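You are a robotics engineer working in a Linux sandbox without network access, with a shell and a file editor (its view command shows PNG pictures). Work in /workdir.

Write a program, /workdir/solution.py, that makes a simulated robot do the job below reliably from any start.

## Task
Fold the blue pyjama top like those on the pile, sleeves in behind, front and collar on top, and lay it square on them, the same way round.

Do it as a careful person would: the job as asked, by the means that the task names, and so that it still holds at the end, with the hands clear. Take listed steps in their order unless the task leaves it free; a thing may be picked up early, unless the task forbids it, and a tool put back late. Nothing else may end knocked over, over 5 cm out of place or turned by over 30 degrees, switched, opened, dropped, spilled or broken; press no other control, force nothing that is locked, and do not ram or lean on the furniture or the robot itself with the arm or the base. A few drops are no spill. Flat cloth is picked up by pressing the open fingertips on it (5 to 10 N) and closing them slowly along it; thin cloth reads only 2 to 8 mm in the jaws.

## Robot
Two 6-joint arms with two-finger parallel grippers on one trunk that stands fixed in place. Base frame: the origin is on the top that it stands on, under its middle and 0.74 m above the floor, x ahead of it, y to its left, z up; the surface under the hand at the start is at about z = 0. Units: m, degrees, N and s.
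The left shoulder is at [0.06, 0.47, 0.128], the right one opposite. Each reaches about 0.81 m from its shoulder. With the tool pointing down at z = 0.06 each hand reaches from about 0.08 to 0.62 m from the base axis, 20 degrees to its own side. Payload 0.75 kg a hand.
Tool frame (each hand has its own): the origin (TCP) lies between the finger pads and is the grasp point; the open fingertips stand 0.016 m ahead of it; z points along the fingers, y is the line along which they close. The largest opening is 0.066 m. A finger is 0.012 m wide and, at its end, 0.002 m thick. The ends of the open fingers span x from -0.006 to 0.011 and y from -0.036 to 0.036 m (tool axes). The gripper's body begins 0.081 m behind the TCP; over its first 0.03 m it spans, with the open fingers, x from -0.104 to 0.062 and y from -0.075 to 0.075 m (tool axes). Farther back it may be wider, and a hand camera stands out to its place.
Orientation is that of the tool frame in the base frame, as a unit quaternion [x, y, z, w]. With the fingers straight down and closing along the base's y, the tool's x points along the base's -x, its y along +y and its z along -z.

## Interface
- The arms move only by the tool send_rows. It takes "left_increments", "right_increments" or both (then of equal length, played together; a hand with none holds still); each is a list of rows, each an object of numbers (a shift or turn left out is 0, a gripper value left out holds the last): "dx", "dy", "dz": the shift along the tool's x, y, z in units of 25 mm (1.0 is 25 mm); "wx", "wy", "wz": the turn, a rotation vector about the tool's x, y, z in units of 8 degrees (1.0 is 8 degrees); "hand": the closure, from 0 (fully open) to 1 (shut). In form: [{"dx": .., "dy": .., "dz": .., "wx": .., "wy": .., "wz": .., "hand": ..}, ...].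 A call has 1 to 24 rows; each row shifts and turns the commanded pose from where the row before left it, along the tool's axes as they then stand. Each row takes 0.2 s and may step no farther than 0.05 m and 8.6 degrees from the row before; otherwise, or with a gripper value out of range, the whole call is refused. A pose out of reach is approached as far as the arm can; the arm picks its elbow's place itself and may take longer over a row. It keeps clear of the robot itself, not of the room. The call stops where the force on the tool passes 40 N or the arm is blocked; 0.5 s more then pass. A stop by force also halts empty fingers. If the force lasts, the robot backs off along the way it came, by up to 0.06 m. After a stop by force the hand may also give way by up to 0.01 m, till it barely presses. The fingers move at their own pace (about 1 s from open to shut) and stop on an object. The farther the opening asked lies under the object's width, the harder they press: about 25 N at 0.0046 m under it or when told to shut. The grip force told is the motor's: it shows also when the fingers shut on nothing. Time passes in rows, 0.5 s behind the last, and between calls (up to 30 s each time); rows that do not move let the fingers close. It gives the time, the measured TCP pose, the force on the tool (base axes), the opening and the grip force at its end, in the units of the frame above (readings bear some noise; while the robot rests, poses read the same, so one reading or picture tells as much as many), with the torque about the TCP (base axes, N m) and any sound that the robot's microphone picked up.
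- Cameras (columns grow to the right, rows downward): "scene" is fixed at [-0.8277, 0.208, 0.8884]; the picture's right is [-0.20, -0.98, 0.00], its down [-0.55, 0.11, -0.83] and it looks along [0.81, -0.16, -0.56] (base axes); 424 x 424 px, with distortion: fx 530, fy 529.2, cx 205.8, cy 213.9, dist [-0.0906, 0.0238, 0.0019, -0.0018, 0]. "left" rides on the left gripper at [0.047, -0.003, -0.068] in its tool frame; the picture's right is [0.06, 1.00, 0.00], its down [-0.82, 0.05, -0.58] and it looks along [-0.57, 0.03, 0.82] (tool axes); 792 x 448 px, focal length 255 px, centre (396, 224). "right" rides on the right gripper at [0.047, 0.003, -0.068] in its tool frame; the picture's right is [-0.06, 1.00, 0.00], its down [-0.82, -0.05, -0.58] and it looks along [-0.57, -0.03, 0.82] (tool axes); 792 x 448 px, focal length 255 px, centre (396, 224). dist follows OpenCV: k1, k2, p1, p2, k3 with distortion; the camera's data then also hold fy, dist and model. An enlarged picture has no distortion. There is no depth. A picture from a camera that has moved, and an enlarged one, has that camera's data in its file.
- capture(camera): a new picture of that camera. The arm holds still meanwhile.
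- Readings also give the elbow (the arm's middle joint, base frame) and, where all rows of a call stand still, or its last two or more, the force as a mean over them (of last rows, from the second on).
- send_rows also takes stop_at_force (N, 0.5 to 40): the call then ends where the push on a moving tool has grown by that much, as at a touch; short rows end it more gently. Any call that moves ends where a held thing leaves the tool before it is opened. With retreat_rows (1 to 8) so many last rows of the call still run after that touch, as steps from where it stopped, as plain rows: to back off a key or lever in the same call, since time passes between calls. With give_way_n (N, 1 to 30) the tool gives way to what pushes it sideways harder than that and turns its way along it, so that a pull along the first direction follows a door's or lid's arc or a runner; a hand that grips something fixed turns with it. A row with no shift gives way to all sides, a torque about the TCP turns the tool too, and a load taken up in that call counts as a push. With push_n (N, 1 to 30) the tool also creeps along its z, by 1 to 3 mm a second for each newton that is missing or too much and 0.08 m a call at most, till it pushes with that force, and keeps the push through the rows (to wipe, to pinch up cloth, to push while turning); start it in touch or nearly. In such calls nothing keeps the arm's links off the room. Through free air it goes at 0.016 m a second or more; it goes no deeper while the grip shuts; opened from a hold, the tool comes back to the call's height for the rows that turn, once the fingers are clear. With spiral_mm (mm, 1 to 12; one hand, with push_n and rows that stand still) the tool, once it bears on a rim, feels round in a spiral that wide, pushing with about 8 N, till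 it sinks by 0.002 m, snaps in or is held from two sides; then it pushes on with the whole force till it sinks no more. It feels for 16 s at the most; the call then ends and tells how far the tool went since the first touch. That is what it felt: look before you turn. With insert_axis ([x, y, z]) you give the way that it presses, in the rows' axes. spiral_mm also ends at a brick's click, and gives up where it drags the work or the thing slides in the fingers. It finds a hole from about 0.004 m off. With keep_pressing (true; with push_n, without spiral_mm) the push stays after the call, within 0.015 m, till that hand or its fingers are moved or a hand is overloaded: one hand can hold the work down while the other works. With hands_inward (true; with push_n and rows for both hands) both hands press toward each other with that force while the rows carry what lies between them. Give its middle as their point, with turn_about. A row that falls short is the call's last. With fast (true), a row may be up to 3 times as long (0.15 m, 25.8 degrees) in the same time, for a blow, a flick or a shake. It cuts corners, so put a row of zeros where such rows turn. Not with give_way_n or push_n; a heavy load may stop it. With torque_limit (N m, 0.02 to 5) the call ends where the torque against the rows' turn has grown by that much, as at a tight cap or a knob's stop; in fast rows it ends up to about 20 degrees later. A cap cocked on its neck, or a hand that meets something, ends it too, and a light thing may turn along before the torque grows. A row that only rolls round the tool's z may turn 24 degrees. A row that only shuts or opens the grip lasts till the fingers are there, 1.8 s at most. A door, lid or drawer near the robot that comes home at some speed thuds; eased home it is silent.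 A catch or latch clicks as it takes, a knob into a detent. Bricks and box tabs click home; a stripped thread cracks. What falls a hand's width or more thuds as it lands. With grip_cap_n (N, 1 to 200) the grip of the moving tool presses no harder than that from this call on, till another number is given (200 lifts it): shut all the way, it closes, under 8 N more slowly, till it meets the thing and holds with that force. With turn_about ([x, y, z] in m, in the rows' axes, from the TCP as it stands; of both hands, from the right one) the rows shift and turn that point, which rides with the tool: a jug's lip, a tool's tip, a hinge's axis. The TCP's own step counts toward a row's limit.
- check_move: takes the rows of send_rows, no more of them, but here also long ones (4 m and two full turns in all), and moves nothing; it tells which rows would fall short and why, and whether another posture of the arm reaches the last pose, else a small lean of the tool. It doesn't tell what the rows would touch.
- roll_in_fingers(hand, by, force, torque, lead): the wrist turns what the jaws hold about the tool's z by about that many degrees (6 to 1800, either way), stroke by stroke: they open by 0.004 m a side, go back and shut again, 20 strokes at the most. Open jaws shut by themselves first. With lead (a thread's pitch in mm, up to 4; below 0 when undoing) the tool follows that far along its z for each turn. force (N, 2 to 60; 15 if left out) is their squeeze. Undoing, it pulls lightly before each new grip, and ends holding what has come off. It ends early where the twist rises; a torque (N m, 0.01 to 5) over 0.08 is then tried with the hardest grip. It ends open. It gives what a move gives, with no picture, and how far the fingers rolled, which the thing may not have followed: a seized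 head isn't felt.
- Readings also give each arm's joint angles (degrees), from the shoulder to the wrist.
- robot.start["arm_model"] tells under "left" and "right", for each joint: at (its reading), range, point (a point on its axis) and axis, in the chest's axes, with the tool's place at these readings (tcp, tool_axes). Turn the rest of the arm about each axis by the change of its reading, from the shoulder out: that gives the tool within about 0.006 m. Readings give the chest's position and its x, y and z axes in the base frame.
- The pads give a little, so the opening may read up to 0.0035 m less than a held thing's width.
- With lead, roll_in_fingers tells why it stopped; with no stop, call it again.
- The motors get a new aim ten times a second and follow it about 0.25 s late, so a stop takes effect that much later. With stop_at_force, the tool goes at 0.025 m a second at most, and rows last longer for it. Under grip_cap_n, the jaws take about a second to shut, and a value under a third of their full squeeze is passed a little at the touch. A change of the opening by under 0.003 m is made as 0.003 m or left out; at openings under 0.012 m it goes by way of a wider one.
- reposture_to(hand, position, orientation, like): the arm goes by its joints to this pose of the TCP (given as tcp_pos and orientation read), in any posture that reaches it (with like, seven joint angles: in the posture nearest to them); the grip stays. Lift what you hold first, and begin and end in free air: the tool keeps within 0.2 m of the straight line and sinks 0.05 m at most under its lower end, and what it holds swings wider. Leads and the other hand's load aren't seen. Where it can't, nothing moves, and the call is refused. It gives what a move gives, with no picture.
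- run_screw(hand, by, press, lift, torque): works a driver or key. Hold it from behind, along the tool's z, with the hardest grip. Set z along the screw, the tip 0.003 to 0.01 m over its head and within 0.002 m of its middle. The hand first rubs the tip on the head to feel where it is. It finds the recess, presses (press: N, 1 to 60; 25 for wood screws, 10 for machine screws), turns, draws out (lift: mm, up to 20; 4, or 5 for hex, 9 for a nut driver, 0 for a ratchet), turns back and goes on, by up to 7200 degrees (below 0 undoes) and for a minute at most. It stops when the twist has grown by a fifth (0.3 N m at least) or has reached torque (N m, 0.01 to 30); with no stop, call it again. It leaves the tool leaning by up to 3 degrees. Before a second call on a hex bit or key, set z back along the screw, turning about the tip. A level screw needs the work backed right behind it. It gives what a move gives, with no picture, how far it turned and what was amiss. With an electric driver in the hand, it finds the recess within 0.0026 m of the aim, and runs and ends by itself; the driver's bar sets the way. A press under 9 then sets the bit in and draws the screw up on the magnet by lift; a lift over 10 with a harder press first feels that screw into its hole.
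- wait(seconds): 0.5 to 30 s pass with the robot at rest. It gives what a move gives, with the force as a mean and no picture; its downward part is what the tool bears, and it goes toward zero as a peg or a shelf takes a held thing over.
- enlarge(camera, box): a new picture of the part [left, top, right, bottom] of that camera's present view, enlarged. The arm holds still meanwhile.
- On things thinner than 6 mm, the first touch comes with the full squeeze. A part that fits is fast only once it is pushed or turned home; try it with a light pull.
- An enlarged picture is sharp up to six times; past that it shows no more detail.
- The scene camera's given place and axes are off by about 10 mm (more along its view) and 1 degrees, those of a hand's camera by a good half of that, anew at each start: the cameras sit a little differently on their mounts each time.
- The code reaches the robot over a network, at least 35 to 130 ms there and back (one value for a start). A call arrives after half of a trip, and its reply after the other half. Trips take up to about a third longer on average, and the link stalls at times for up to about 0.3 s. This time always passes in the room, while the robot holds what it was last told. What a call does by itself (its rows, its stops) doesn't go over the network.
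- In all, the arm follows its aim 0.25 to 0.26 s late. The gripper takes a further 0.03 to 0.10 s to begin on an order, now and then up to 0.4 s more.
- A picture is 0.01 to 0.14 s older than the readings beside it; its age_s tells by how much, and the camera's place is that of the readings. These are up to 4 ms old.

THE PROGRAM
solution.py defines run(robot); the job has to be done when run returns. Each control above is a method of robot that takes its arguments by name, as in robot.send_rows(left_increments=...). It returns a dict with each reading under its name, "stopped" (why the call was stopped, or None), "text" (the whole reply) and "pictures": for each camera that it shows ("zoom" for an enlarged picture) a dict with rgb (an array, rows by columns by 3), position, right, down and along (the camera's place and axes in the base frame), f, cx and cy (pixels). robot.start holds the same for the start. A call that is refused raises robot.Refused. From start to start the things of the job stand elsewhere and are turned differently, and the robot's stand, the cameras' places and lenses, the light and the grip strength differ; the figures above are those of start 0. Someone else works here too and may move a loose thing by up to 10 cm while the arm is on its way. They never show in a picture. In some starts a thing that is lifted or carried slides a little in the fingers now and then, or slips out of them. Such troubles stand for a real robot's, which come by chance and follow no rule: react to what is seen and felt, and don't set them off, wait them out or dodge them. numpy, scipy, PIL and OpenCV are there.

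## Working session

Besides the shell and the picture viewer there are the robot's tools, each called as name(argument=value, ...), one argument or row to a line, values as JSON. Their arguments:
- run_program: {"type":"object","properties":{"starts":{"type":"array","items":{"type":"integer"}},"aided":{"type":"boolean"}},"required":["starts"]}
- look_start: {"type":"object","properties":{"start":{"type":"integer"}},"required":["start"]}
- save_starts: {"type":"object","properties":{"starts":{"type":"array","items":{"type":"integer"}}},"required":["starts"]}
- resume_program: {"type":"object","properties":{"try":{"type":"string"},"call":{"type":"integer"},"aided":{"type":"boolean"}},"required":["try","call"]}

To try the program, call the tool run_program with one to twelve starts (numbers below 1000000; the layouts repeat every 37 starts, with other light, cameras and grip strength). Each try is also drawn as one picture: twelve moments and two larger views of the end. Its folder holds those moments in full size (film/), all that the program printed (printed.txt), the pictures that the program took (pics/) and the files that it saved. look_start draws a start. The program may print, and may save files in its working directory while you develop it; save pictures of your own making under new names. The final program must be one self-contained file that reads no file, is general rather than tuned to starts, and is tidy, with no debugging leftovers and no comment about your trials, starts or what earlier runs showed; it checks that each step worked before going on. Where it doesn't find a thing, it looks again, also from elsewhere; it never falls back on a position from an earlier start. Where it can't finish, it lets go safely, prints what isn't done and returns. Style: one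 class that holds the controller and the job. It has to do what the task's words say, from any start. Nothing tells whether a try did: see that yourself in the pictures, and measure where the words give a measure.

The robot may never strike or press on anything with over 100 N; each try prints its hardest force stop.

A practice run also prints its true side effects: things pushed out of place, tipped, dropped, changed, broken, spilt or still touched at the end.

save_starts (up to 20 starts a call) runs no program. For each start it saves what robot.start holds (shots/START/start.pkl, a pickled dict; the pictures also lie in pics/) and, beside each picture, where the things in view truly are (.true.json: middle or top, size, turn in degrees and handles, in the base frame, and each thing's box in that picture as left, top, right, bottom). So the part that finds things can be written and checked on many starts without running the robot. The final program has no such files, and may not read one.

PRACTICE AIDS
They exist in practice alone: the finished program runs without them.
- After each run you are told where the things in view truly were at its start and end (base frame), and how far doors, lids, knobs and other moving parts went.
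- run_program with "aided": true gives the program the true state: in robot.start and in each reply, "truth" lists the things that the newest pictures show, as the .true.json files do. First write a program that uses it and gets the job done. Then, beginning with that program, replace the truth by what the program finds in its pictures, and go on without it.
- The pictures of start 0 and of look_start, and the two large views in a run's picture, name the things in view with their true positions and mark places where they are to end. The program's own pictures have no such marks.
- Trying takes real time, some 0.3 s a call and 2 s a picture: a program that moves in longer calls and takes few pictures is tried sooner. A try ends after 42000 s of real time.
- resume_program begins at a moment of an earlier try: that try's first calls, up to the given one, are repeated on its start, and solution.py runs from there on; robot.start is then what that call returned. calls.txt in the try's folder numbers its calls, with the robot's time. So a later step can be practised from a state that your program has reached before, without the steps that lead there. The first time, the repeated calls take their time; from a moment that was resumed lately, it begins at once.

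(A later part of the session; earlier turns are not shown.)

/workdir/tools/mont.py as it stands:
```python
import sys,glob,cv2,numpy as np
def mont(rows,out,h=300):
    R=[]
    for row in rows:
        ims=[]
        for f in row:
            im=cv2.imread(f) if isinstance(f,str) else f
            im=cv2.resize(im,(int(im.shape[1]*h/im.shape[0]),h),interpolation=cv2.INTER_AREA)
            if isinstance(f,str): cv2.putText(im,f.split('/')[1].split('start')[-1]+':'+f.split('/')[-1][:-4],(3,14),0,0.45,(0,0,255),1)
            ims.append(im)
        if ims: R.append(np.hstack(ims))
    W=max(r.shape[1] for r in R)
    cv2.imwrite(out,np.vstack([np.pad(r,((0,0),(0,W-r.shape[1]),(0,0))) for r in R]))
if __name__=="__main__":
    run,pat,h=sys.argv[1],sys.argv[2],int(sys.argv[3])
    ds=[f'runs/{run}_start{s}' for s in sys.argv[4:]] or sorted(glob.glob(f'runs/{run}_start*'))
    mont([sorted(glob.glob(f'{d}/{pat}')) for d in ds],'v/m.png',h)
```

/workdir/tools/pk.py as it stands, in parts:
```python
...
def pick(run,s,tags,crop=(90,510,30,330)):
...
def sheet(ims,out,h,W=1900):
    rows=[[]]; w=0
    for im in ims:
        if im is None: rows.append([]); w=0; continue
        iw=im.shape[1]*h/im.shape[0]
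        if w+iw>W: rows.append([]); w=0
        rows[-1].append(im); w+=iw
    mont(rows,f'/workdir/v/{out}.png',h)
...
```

View /workdir/v/a.png

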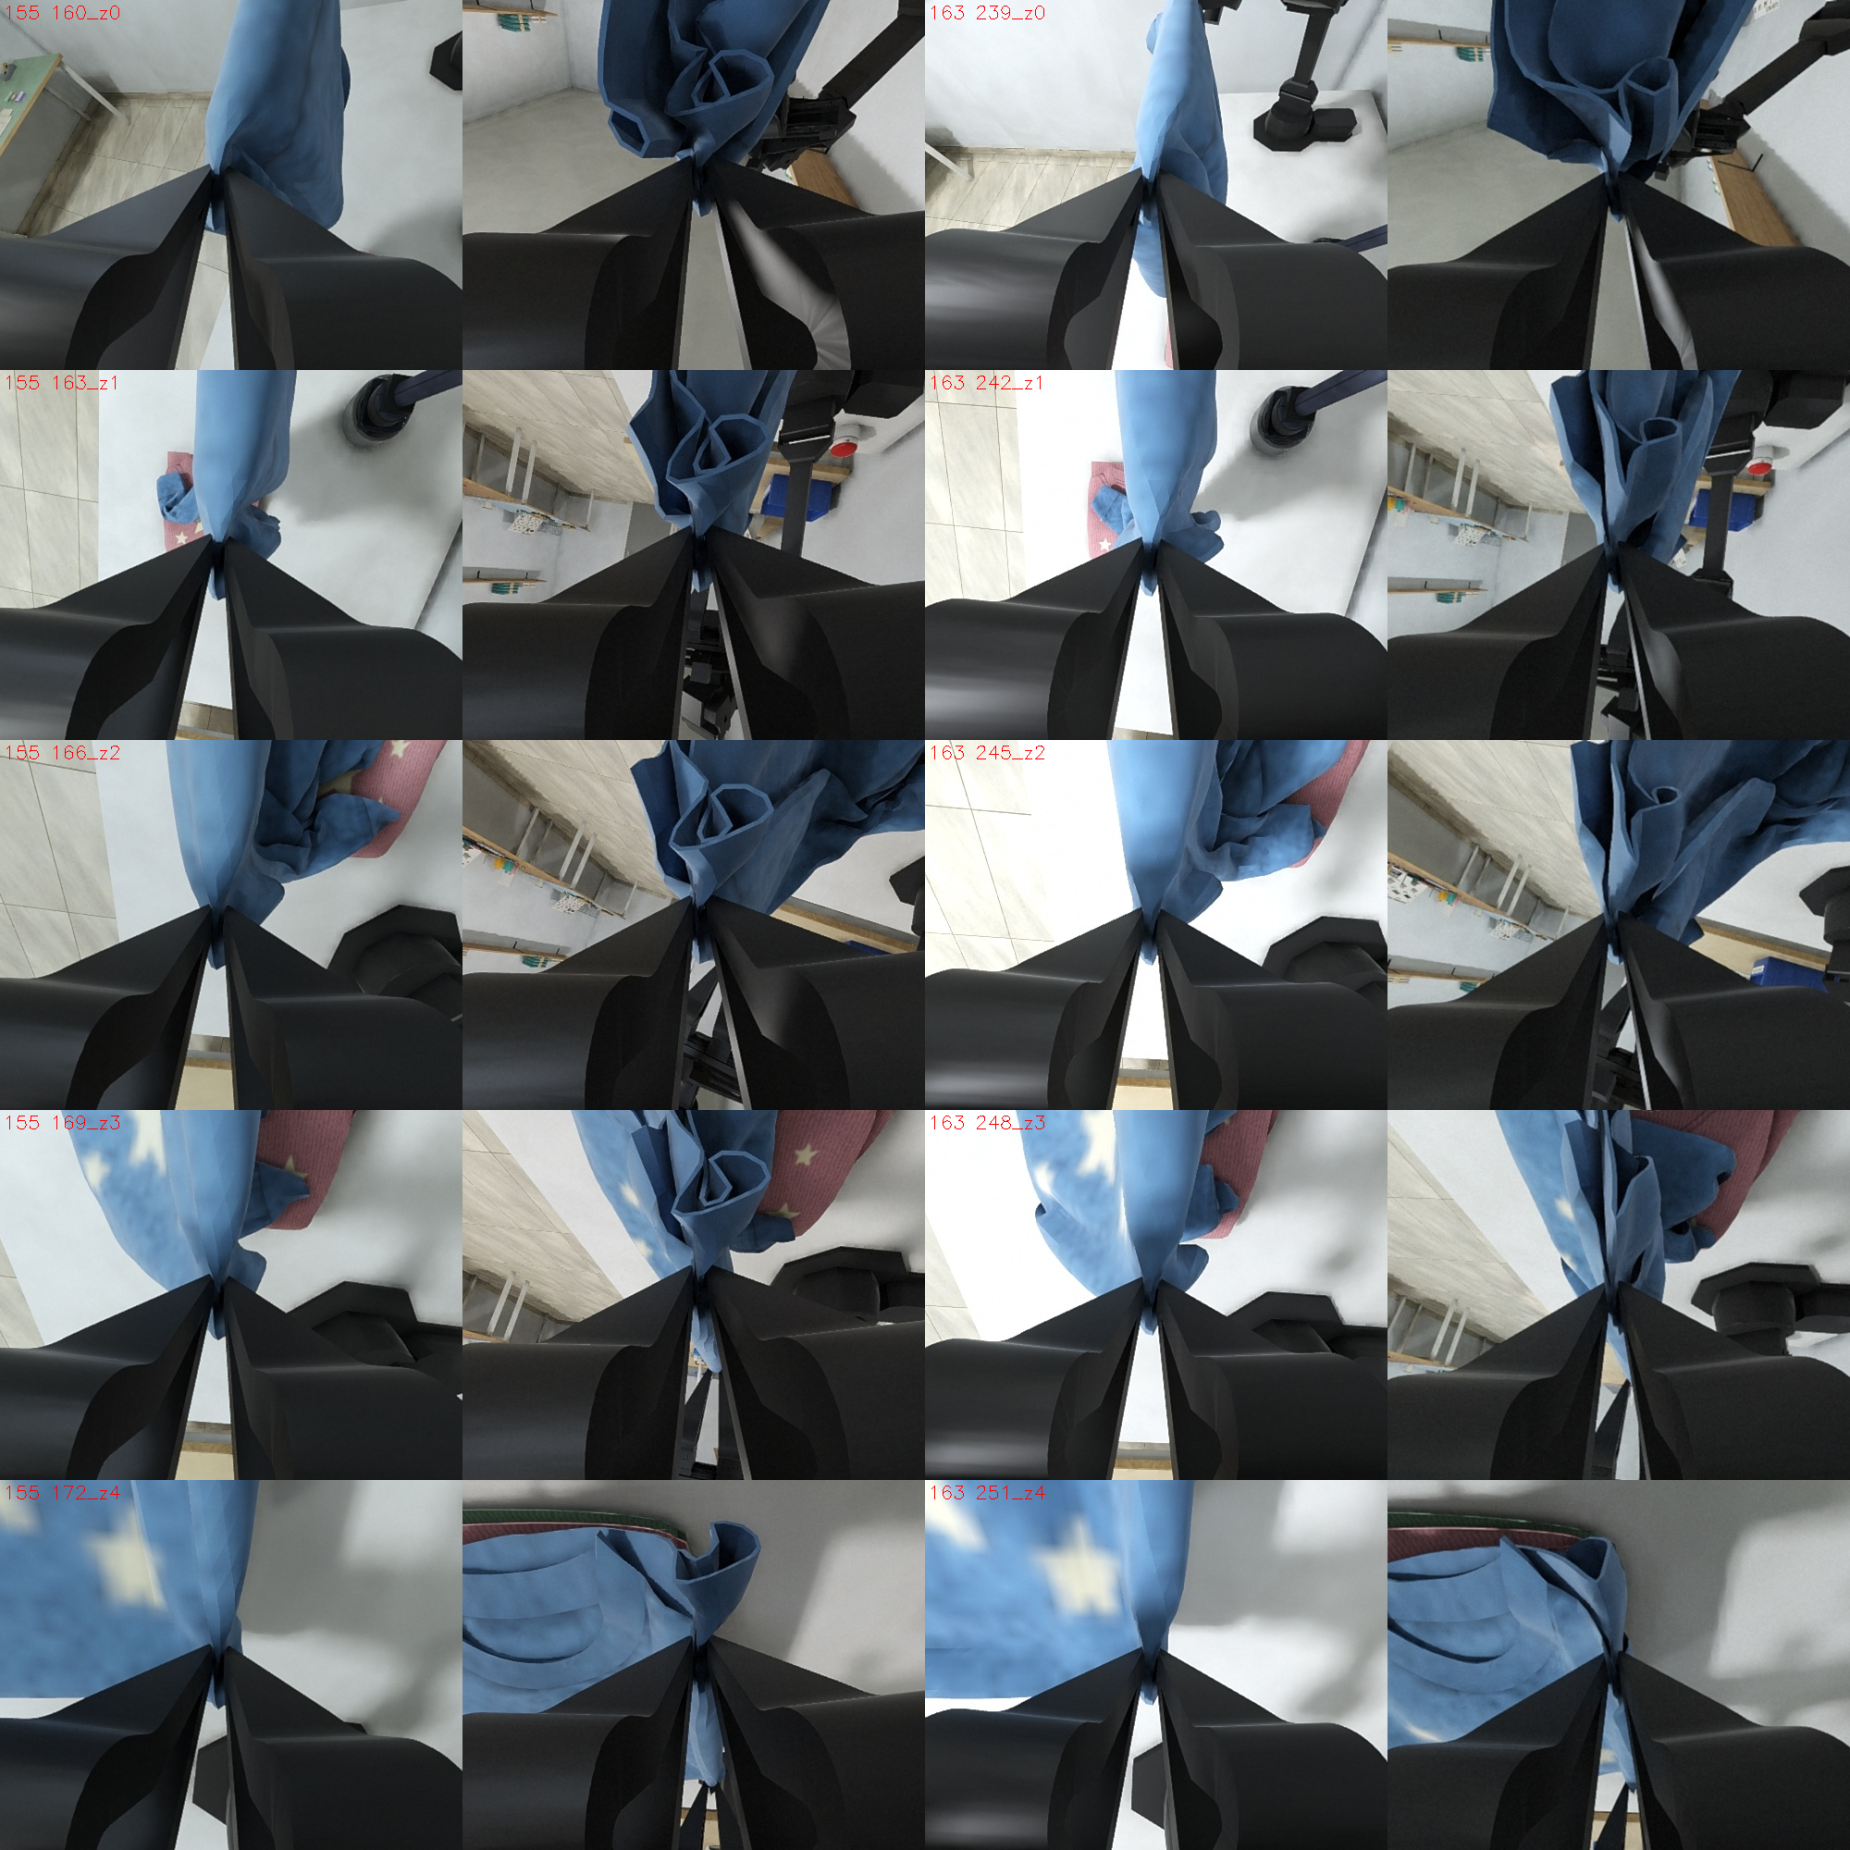

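```bash
cd /workdir; for s in 151 158 164; do echo "== $s"; grep "^\[pinch\|^\[cal\|^misses\|press\|^\[L\|^\[A\|stopped\|^\[heap" -A1 runs/017_start$s/log.txt | grep -v "^--" | cut -c1-210 | head -40; done; cat runs/017_start159/log.txt | head -20 | cut -c1-250; ls runs/017_start159/pics | wc -l
```

```text
== 151
[cal] #70 t=58.2 wall=67 | l [0.392 0.415 0.191] e[-0. -0. -5.] F[6.7, -0.3, 1.7] g66.0 | r [ 0.326 -0.528  0.362] e[-2.  0.  2.] F[-0.4, 0.5, -0.1] g66.0
misses [0.11 0.08 0.05 0.11 0.04 0.04 0.07 0.05 0.07 0.08 0.04 0.11] pile [   0.227   -0.294 -102.743] true [   0.23    -0.298 -103.   ]
[heap] #78 t=66.1 wall=76 | l [0.308 0.403 0.335] e[ 3.  3. -6.] F[5.3, -0.4, 5.2] g66.0 | r [ 0.304 -0.09   0.353] e[ 1. -0.  0.] F[-5.4, -7.1, -6.7] g66.0
      truth [[0.148, 0.297, 0.004], [0.272, 0.127, 0.002], [0.178, 0.188, 0.001], [0.159, 0.191, 0.001]] [0.253, 0.215, 0.002] 0.102 [[0.094, 0.169, 0.032], [0.263, 0.117, 0.035], [0.27, 0.221, 0.01], [0.091, 0
[heap] #111 t=123.6 wall=163 | l [0.304 0.433 0.338] e[-0. -2. -3.] F[5.3, -1.2, 4.9] g66.0 | r [ 0.302 -0.047  0.321] e[-0. -3. -1.] F[-5.1, -9.1, -5.3] g66.0
      truth [[0.148, 0.297, 0.004], [0.272, 0.127, 0.002], [0.178, 0.188, 0.001], [0.159, 0.191, 0.001]] [0.253, 0.215, 0.002] 0.102 [[0.094, 0.169, 0.032], [0.263, 0.117, 0.035], [0.27, 0.221, 0.01], [0.091, 0
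      press #114 66 {'left': 2.4, 'right': 4.8}
[pinch True] #114 t=131.7 wall=274 | l [0.078 0.278 0.016] e[1. 2. 8.] F[0.5, 1.6, 10.6] g2.4 | r [0.271 0.131 0.024] e[ 3. -3.  7.] F[3.6, 5.9, 10.2] g4.8
[stretch True] #120 t=139.5 wall=654 | l [0.316 0.462 0.426] e[-4.  0.  6.] F[-3.1, -0.6, -7.3] g2.4 | r [ 0.321 -0.226  0.424] e[1. 6. 4.] F[3.6, 4.6, 4.5] g4.5
[L] #132 t=154.6 wall=969 | l [0.304 0.432 0.348] e[-1. -4.  7.] F[5.9, -1.5, 5.6] g65.7 | r [ 0.304 -0.046  0.333] e[ 2. -3. 11.] F[0.3, -1.1, 1.0] g66.0
      truth [[0.276, 0.445, 0.004], [0.234, -0.078, 0.014], [0.395, 0.0, 0.003], [0.387, 0.324, 0.004]] [0.431, 0.162, 0.006] 0.045 [[0.257, 0.453, 0.003], [0.228, -0.079, 0.01], [0.502, 0.034, 0.012], [0.483, 
      press #135 30 {'left': 0.0, 'right': 5.1}
      press #138 35 {'left': 0.0}
      press #141 40 {'left': 0.9}
[pinch False] #141 t=181.1 wall=2142 | l [0.403 0.255 0.019] e[-0. -2.  8.] F[1.3, -2.1, 6.4] g0.9 | r [0.415 0.074 0.027] e[ 2. -1.  9.] F[1.2, 1.5, 7.0] g4.8
align False
[A] #151 t=190.7 wall=2330 | l [0.304 0.435 0.35 ] e[-1. -1.  8.] F[5.7, -1.8, 5.5] g66.0 | r [ 0.305 -0.045  0.325] e[ 2. -1.  3.] F[-1.5, -2.3, -0.7] g66.0
      truth [[0.278, 0.444, 0.004], [0.239, -0.071, 0.013], [0.403, 0.003, 0.004], [0.386, 0.32, 0.007]] [0.435, 0.164, 0.006] 0.044 [[0.258, 0.452, 0.006], [0.233, -0.072, 0.01], [0.506, 0.039, 0.012], [0.468,
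      press #154 30 {'left': 0.0, 'right': 3.0}
      press #157 35 {'left': 0.0}
      press #160 40 {'left': 0.0}
[pinch False] #160 t=214.4 wall=3384 | l [0.407 0.259 0.018] e[ 0. -1.  8.] F[-1.6, 0.7, 7.5] g0.0 | r [0.423 0.08  0.027] e[2. 1. 9.] F[-4.0, -4.0, 7.1] g3.0
align False
[A] #170 t=223.8 wall=3525 | l [0.302 0.434 0.343] e[-3. -2.  2.] F[6.0, -1.6, 5.2] g66.0 | r [ 0.301 -0.046  0.322] e[-2. -3. -1.] F[-4.2, -8.0, -5.7] g66.0
      truth [[0.278, 0.443, 0.004], [0.243, -0.068, 0.013], [0.408, 0.004, 0.004], [0.386, 0.319, 0.005]] [0.437, 0.164, 0.006] 0.044 [[0.258, 0.452, 0.006], [0.255, -0.087, 0.006], [0.511, 0.042, 0.013], [0.46
== 158
[cal] #71 t=56.3 wall=61 | l [0.301 0.614 0.218] e[ 0. -1. -2.] F[-3.4, -4.6, -2.5] g66.0 | r [ 0.325 -0.527  0.361] e[-3.  0.  2.] F[0.0, -0.2, -1.2] g66.0
misses [0.07 0.06 0.1  0.08 0.04 0.04 0.04 0.04 0.1  0.04 0.07 0.07 0.05 0.11 0.11] pile [  0.2    -0.265 -61.764] true [  0.206  -0.266 -61.   ]
[heap] #79 t=65.7 wall=72 | l [0.309 0.4   0.34 ] e[ 5. -2. -1.] F[5.9, -1.7, 5.5] g66.0 | r [ 0.302 -0.089  0.351] e[-2.  0. -2.] F[-4.2, -7.3, -6.9] g66.0
      truth [[0.204, 0.141, 0.004], [0.205, -0.069, 0.002], [0.165, 0.035, 0.001], [0.151, 0.049, 0.001]] [0.241, 0.014, 0.002] 0.103 [[0.086, 0.069, 0.032], [0.191, -0.072, 0.036], [0.258, 0.008, 0.01], [0.155
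[heap] #118 t=129.7 wall=163 | l [0.308 0.437 0.34 ] e[ 3. -0. -1.] F[5.5, -1.5, 5.0] g66.0 | r [ 0.302 -0.085  0.357] e[-2. -1.  0.] F[-5.2, -8.6, -8.5] g66.0
      truth [[0.204, 0.141, 0.004], [0.205, -0.069, 0.002], [0.165, 0.035, 0.001], [0.151, 0.049, 0.001]] [0.241, 0.014, 0.002] 0.103 [[0.086, 0.069, 0.032], [0.191, -0.072, 0.036], [0.258, 0.008, 0.01], [0.155
   #121 send_rows ['push_n']: stopped in row 5 (right hand): the held thing left the tool; the commanded pose is now the measured one
      press #121 66 {'left': 44.1, 'right': 42.0}
[pinch True] #122 t=138.3 wall=339 | l [0.149 0.156 0.018] e[ 0. -0.  0.] F[0.8, -1.6, 0.3] g3.6 | r [ 0.21  -0.059  0.019] e[1. 0. 0.] F[0.7, 0.6, 0.5] g4.5
[stretch True] #128 t=146.1 wall=750 | l [0.321 0.463 0.416] e[ 1.  1. -4.] F[-0.8, -2.6, -3.1] g3.6 | r [ 0.324 -0.23   0.415] e[ 4.  2. -5.] F[4.5, 6.7, 5.0] g4.2
[L] #140 t=160.8 wall=1167 | l [0.309 0.438 0.336] e[ 5.  1. -5.] F[6.1, -0.9, 5.4] g66.0 | r [ 0.303 -0.089  0.361] e[-0. -6.  3.] F[-4.4, -6.9, -7.0] g65.7
      truth [[0.276, 0.445, 0.004], [0.257, -0.084, 0.023], [0.38, 0.0, 0.003], [0.372, 0.322, 0.006]] [0.416, 0.164, 0.006] 0.063 [[0.269, 0.447, 0.003], [0.249, -0.094, 0.008], [0.48, 0.036, 0.012], [0.461, 0
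      press #143 30 {'left': 0.0, 'right': 5.1}
      press #146 35 {'left': 0.0}
      press #149 40 {'left': 0.0}
[pinch False] #149 t=191.9 wall=2653 | l [0.387 0.253 0.02 ] e[-2. -3.  8.] F[1.2, -2.6, 8.0] g0.0 | r [0.398 0.082 0.023] e[ 1.  5. 11.] F[-1.8, -4.4, 8.7] g5.1
align False
[A] #159 t=201.4 wall=2810 | l [0.309 0.439 0.343] e[5. 2. 2.] F[5.8, -1.5, 6.1] g66.0 | r [ 0.305 -0.086  0.358] e[ 1. -3.  1.] F[-7.5, -9.4, -8.4] g66.0
      truth [[0.274, 0.444, 0.004], [0.263, -0.076, 0.023], [0.388, 0.01, 0.004], [0.376, 0.318, 0.009]] [0.419, 0.164, 0.006] 0.063 [[0.267, 0.446, 0.004], [0.254, -0.086, 0.007], [0.48, 0.042, 0.014], [0.454,
      press #162 30 {'left': 0.3, 'right': 4.2}
      press #165 35 {'left': 0.0}
      press #168 40 {'left': 1.5}
[pinch True] #168 t=232.5 wall=4298 | l [0.391 0.258 0.02 ] e[-1. -2.  8.] F[-2.1, 1.0, 6.6] g1.5 | r [0.405 0.087 0.023] e[ 2.  5. 11.] F[-3.1, -4.0, 8.9] g4.2
align True
[A] #179 t=243.0 wall=4527 | l [0.308 0.441 0.34 ] e[ 3.  4. -1.] F[6.6, -0.3, 5.0] g66.0 | r [ 0.305 -0.087  0.355] e[ 2. -3. -2.] F[-5.0, -8.7, -7.6] g66.0
      truth [[0.27, 0.44, 0.006], [0.291, -0.058, 0.023], [0.427, 0.013, 0.004], [0.385, 0.319, 0.006]] [0.442, 0.161, 0.006] 0.062 [[0.262, 0.441, 0.006], [0.282, -0.068, 0.007], [0.48, 0.041, 0.014], [0.463, 
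      press #186 45 {'left': 5.1, 'right': 5.1}
[pinch True] #186 t=255.9 wall=4854 | l [0.441 0.073 0.02 ] e[2. 0. 8.] F[1.9, -1.4, 11.2] g5.1 | r [0.303 0.066 0.022] e[3. 6. 9.] F[-2.6, -4.2, 8.5] g5.1
[hang] #190 t=265.1 wall=5390 | l [ 0.232 -0.062  0.579] e[ 4.  1. -2.] F[-3.0, 6.6, -10.5] g4.5 | r [ 0.235 -0.214  0.576] e[ 6.  1. -8.] F[-0.5, 2.8, -4.2] g4.5
== 164
[cal] #71 t=51.4 wall=58 | l [0.396 0.408 0.197] e[ 2. -1. -6.] F[6.5, 0.4, 1.7] g66.1 | r [ 0.329 -0.516  0.357] e[-1. -0. -3.] F[1.3, -0.3, 0.9] g66.1
misses [0.07 0.06 0.05 0.05 0.09 0.05 0.08 0.04 0.05 0.03 0.04 0.07 0.04 0.03] pile [  0.231  -0.287 -91.589] true [  0.234  -0.289 -92.   ]
[heap] #79 t=58.4 wall=66 | l [0.304 0.4   0.339] e[ 3. -1. -2.] F[5.6, -2.6, 5.4] g66.1 | r [ 0.303 -0.088  0.354] e[ 0. -0.  1.] F[-5.0, -7.5, -8.0] g66.1
      truth [[0.205, 0.239, 0.004], [0.162, 0.034, 0.002], [0.145, 0.144, 0.001], [0.134, 0.16, 0.001]] [0.215, 0.107, 0.002] 0.102 [[0.075, 0.194, 0.032], [0.148, 0.034, 0.035], [0.231, 0.098, 0.01], [0.164, 0
[heap] #119 t=126.0 wall=163 | l [0.304 0.435 0.339] e[ 3. -2. -2.] F[5.9, -1.3, 6.7] g66.1 | r [ 0.302 -0.084  0.356] e[-1. -1. -1.] F[-5.2, -8.4, -6.9] g66.1
      truth [[0.205, 0.239, 0.004], [0.162, 0.034, 0.002], [0.145, 0.144, 0.001], [0.134, 0.16, 0.001]] [0.215, 0.107, 0.002] 0.102 [[0.075, 0.194, 0.032], [0.148, 0.034, 0.035], [0.231, 0.098, 0.01], [0.164, 0
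      press #122 66 {'left': 0.0, 'right': 4.6}
      press #125 66 {'left': 0.0}
[pinch False] #125 t=138.0 wall=442 | l [0.126 0.288 0.02 ] e[ 2. -2.  8.] F[0.3, -0.1, 4.2] g0.0 | r [0.168 0.04  0.018] e[ 1. -3.  7.] F[-3.4, -8.7, 11.4] g4.6
spread False
[L] #136 t=148.7 wall=667 | l [0.302 0.436 0.341] e[ 1. -0.  0.] F[5.3, -1.4, 5.0] g65.4 | r [ 0.303 -0.084  0.362] e[-0. -1.  4.] F[-1.1, -0.9, 1.6] g65.7
      truth [[0.205, 0.239, 0.004], [0.27, 0.039, 0.004], [0.145, 0.144, 0.001], [0.134, 0.16, 0.001]] [0.219, 0.108, 0.003] 0.1 [[0.075, 0.193, 0.033], [0.275, 0.033, 0.004], [0.303, 0.073, 0.005], [0.164, 0.2
      press #139 66 {'left': 0.0, 'right': 4.9}
      press #142 66 {'left': 0.0}
[pinch False] #142 t=165.8 wall=1241 | l [0.124 0.289 0.019] e[ 2. -2.  8.] F[0.3, -0.2, 3.9] g0.0 | r [0.281 0.044 0.019] e[ 4. -4.  6.] F[-2.1, -7.6, 9.9] g4.9
   #143 send_rows []: stopped in row 6 (left hand): the force on the tool passed its limit at 49 N (the readings are from after the stop); the commanded pose is now the measured one
spread False
[L] #153 t=176.1 wall=1476 | l [0.306 0.437 0.337] e[ 5.  0. -4.] F[6.1, -1.6, 6.3] g65.7 | r [ 0.303 -0.089  0.363] e[ 0. -6.  6.] F[-5.2, -6.7, -7.0] g65.7
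      truth [[0.205, 0.239, 0.004], [0.277, 0.046, 0.004], [0.145, 0.144, 0.001], [0.134, 0.16, 0.001]] [0.218, 0.108, 0.002] 0.1 [[0.075, 0.193, 0.033], [0.215, 0.052, 0.009], [0.305, 0.077, 0.007], [0.158, 0.
{'PLEATS': [[(-0.035, 0.07500000000000001, 0.5, np.float64(-0.025)), (0.07, 0.060000000000000005, 0.4, np.float64(-0.020000000000000004))], [(-0.05, 0.01, 0.275, np.float64(-0.0075000000000000015)), (-0.115, 0, 0.205, np.float64(-0.000499999999999997
Traceback (most recent call last):
  File "solution.py", line 1187, in run
    experiment(f)
    ~~~~~~~~~~^^^
  File "solution.py", line 1266, in experiment
    top = prepare(f)
  File "solution.py", line 1238, in prepare
    f.calibrate(); f.side = 1 if f.pile[1] > 0 else -1
    ~~~~~~~~~~~^^
  File "solution.py", line 1168, in calibrate
    m = super().calibrate(); s.show("cal"); print("misses", m.round(2), "pile", s.pile, "true", s.true_pile()); return m
  File "solution.py", line 814, in calibrate
    raise GiveUp("the cameras cannot be calibrated on the pile")
<run_path>.GiveUp: the cameras cannot be calibrated on the pile

216
```

```bash
cd /workdir && cat > /tmp/a.py <<'E'
import sys; sys.path.insert(0,'/workdir/tools')
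from pk import *
ims=pick('017',151,['L','A*'])+pick('017',158,['L'])+[None]+pick('017',164,['heap*','L*'])+[None]+pick('017',171,['heap#1','L*','A'])
sheet(ims,'a',335)
E
python3 /tmp/a.py
```

```text
(no output)
```

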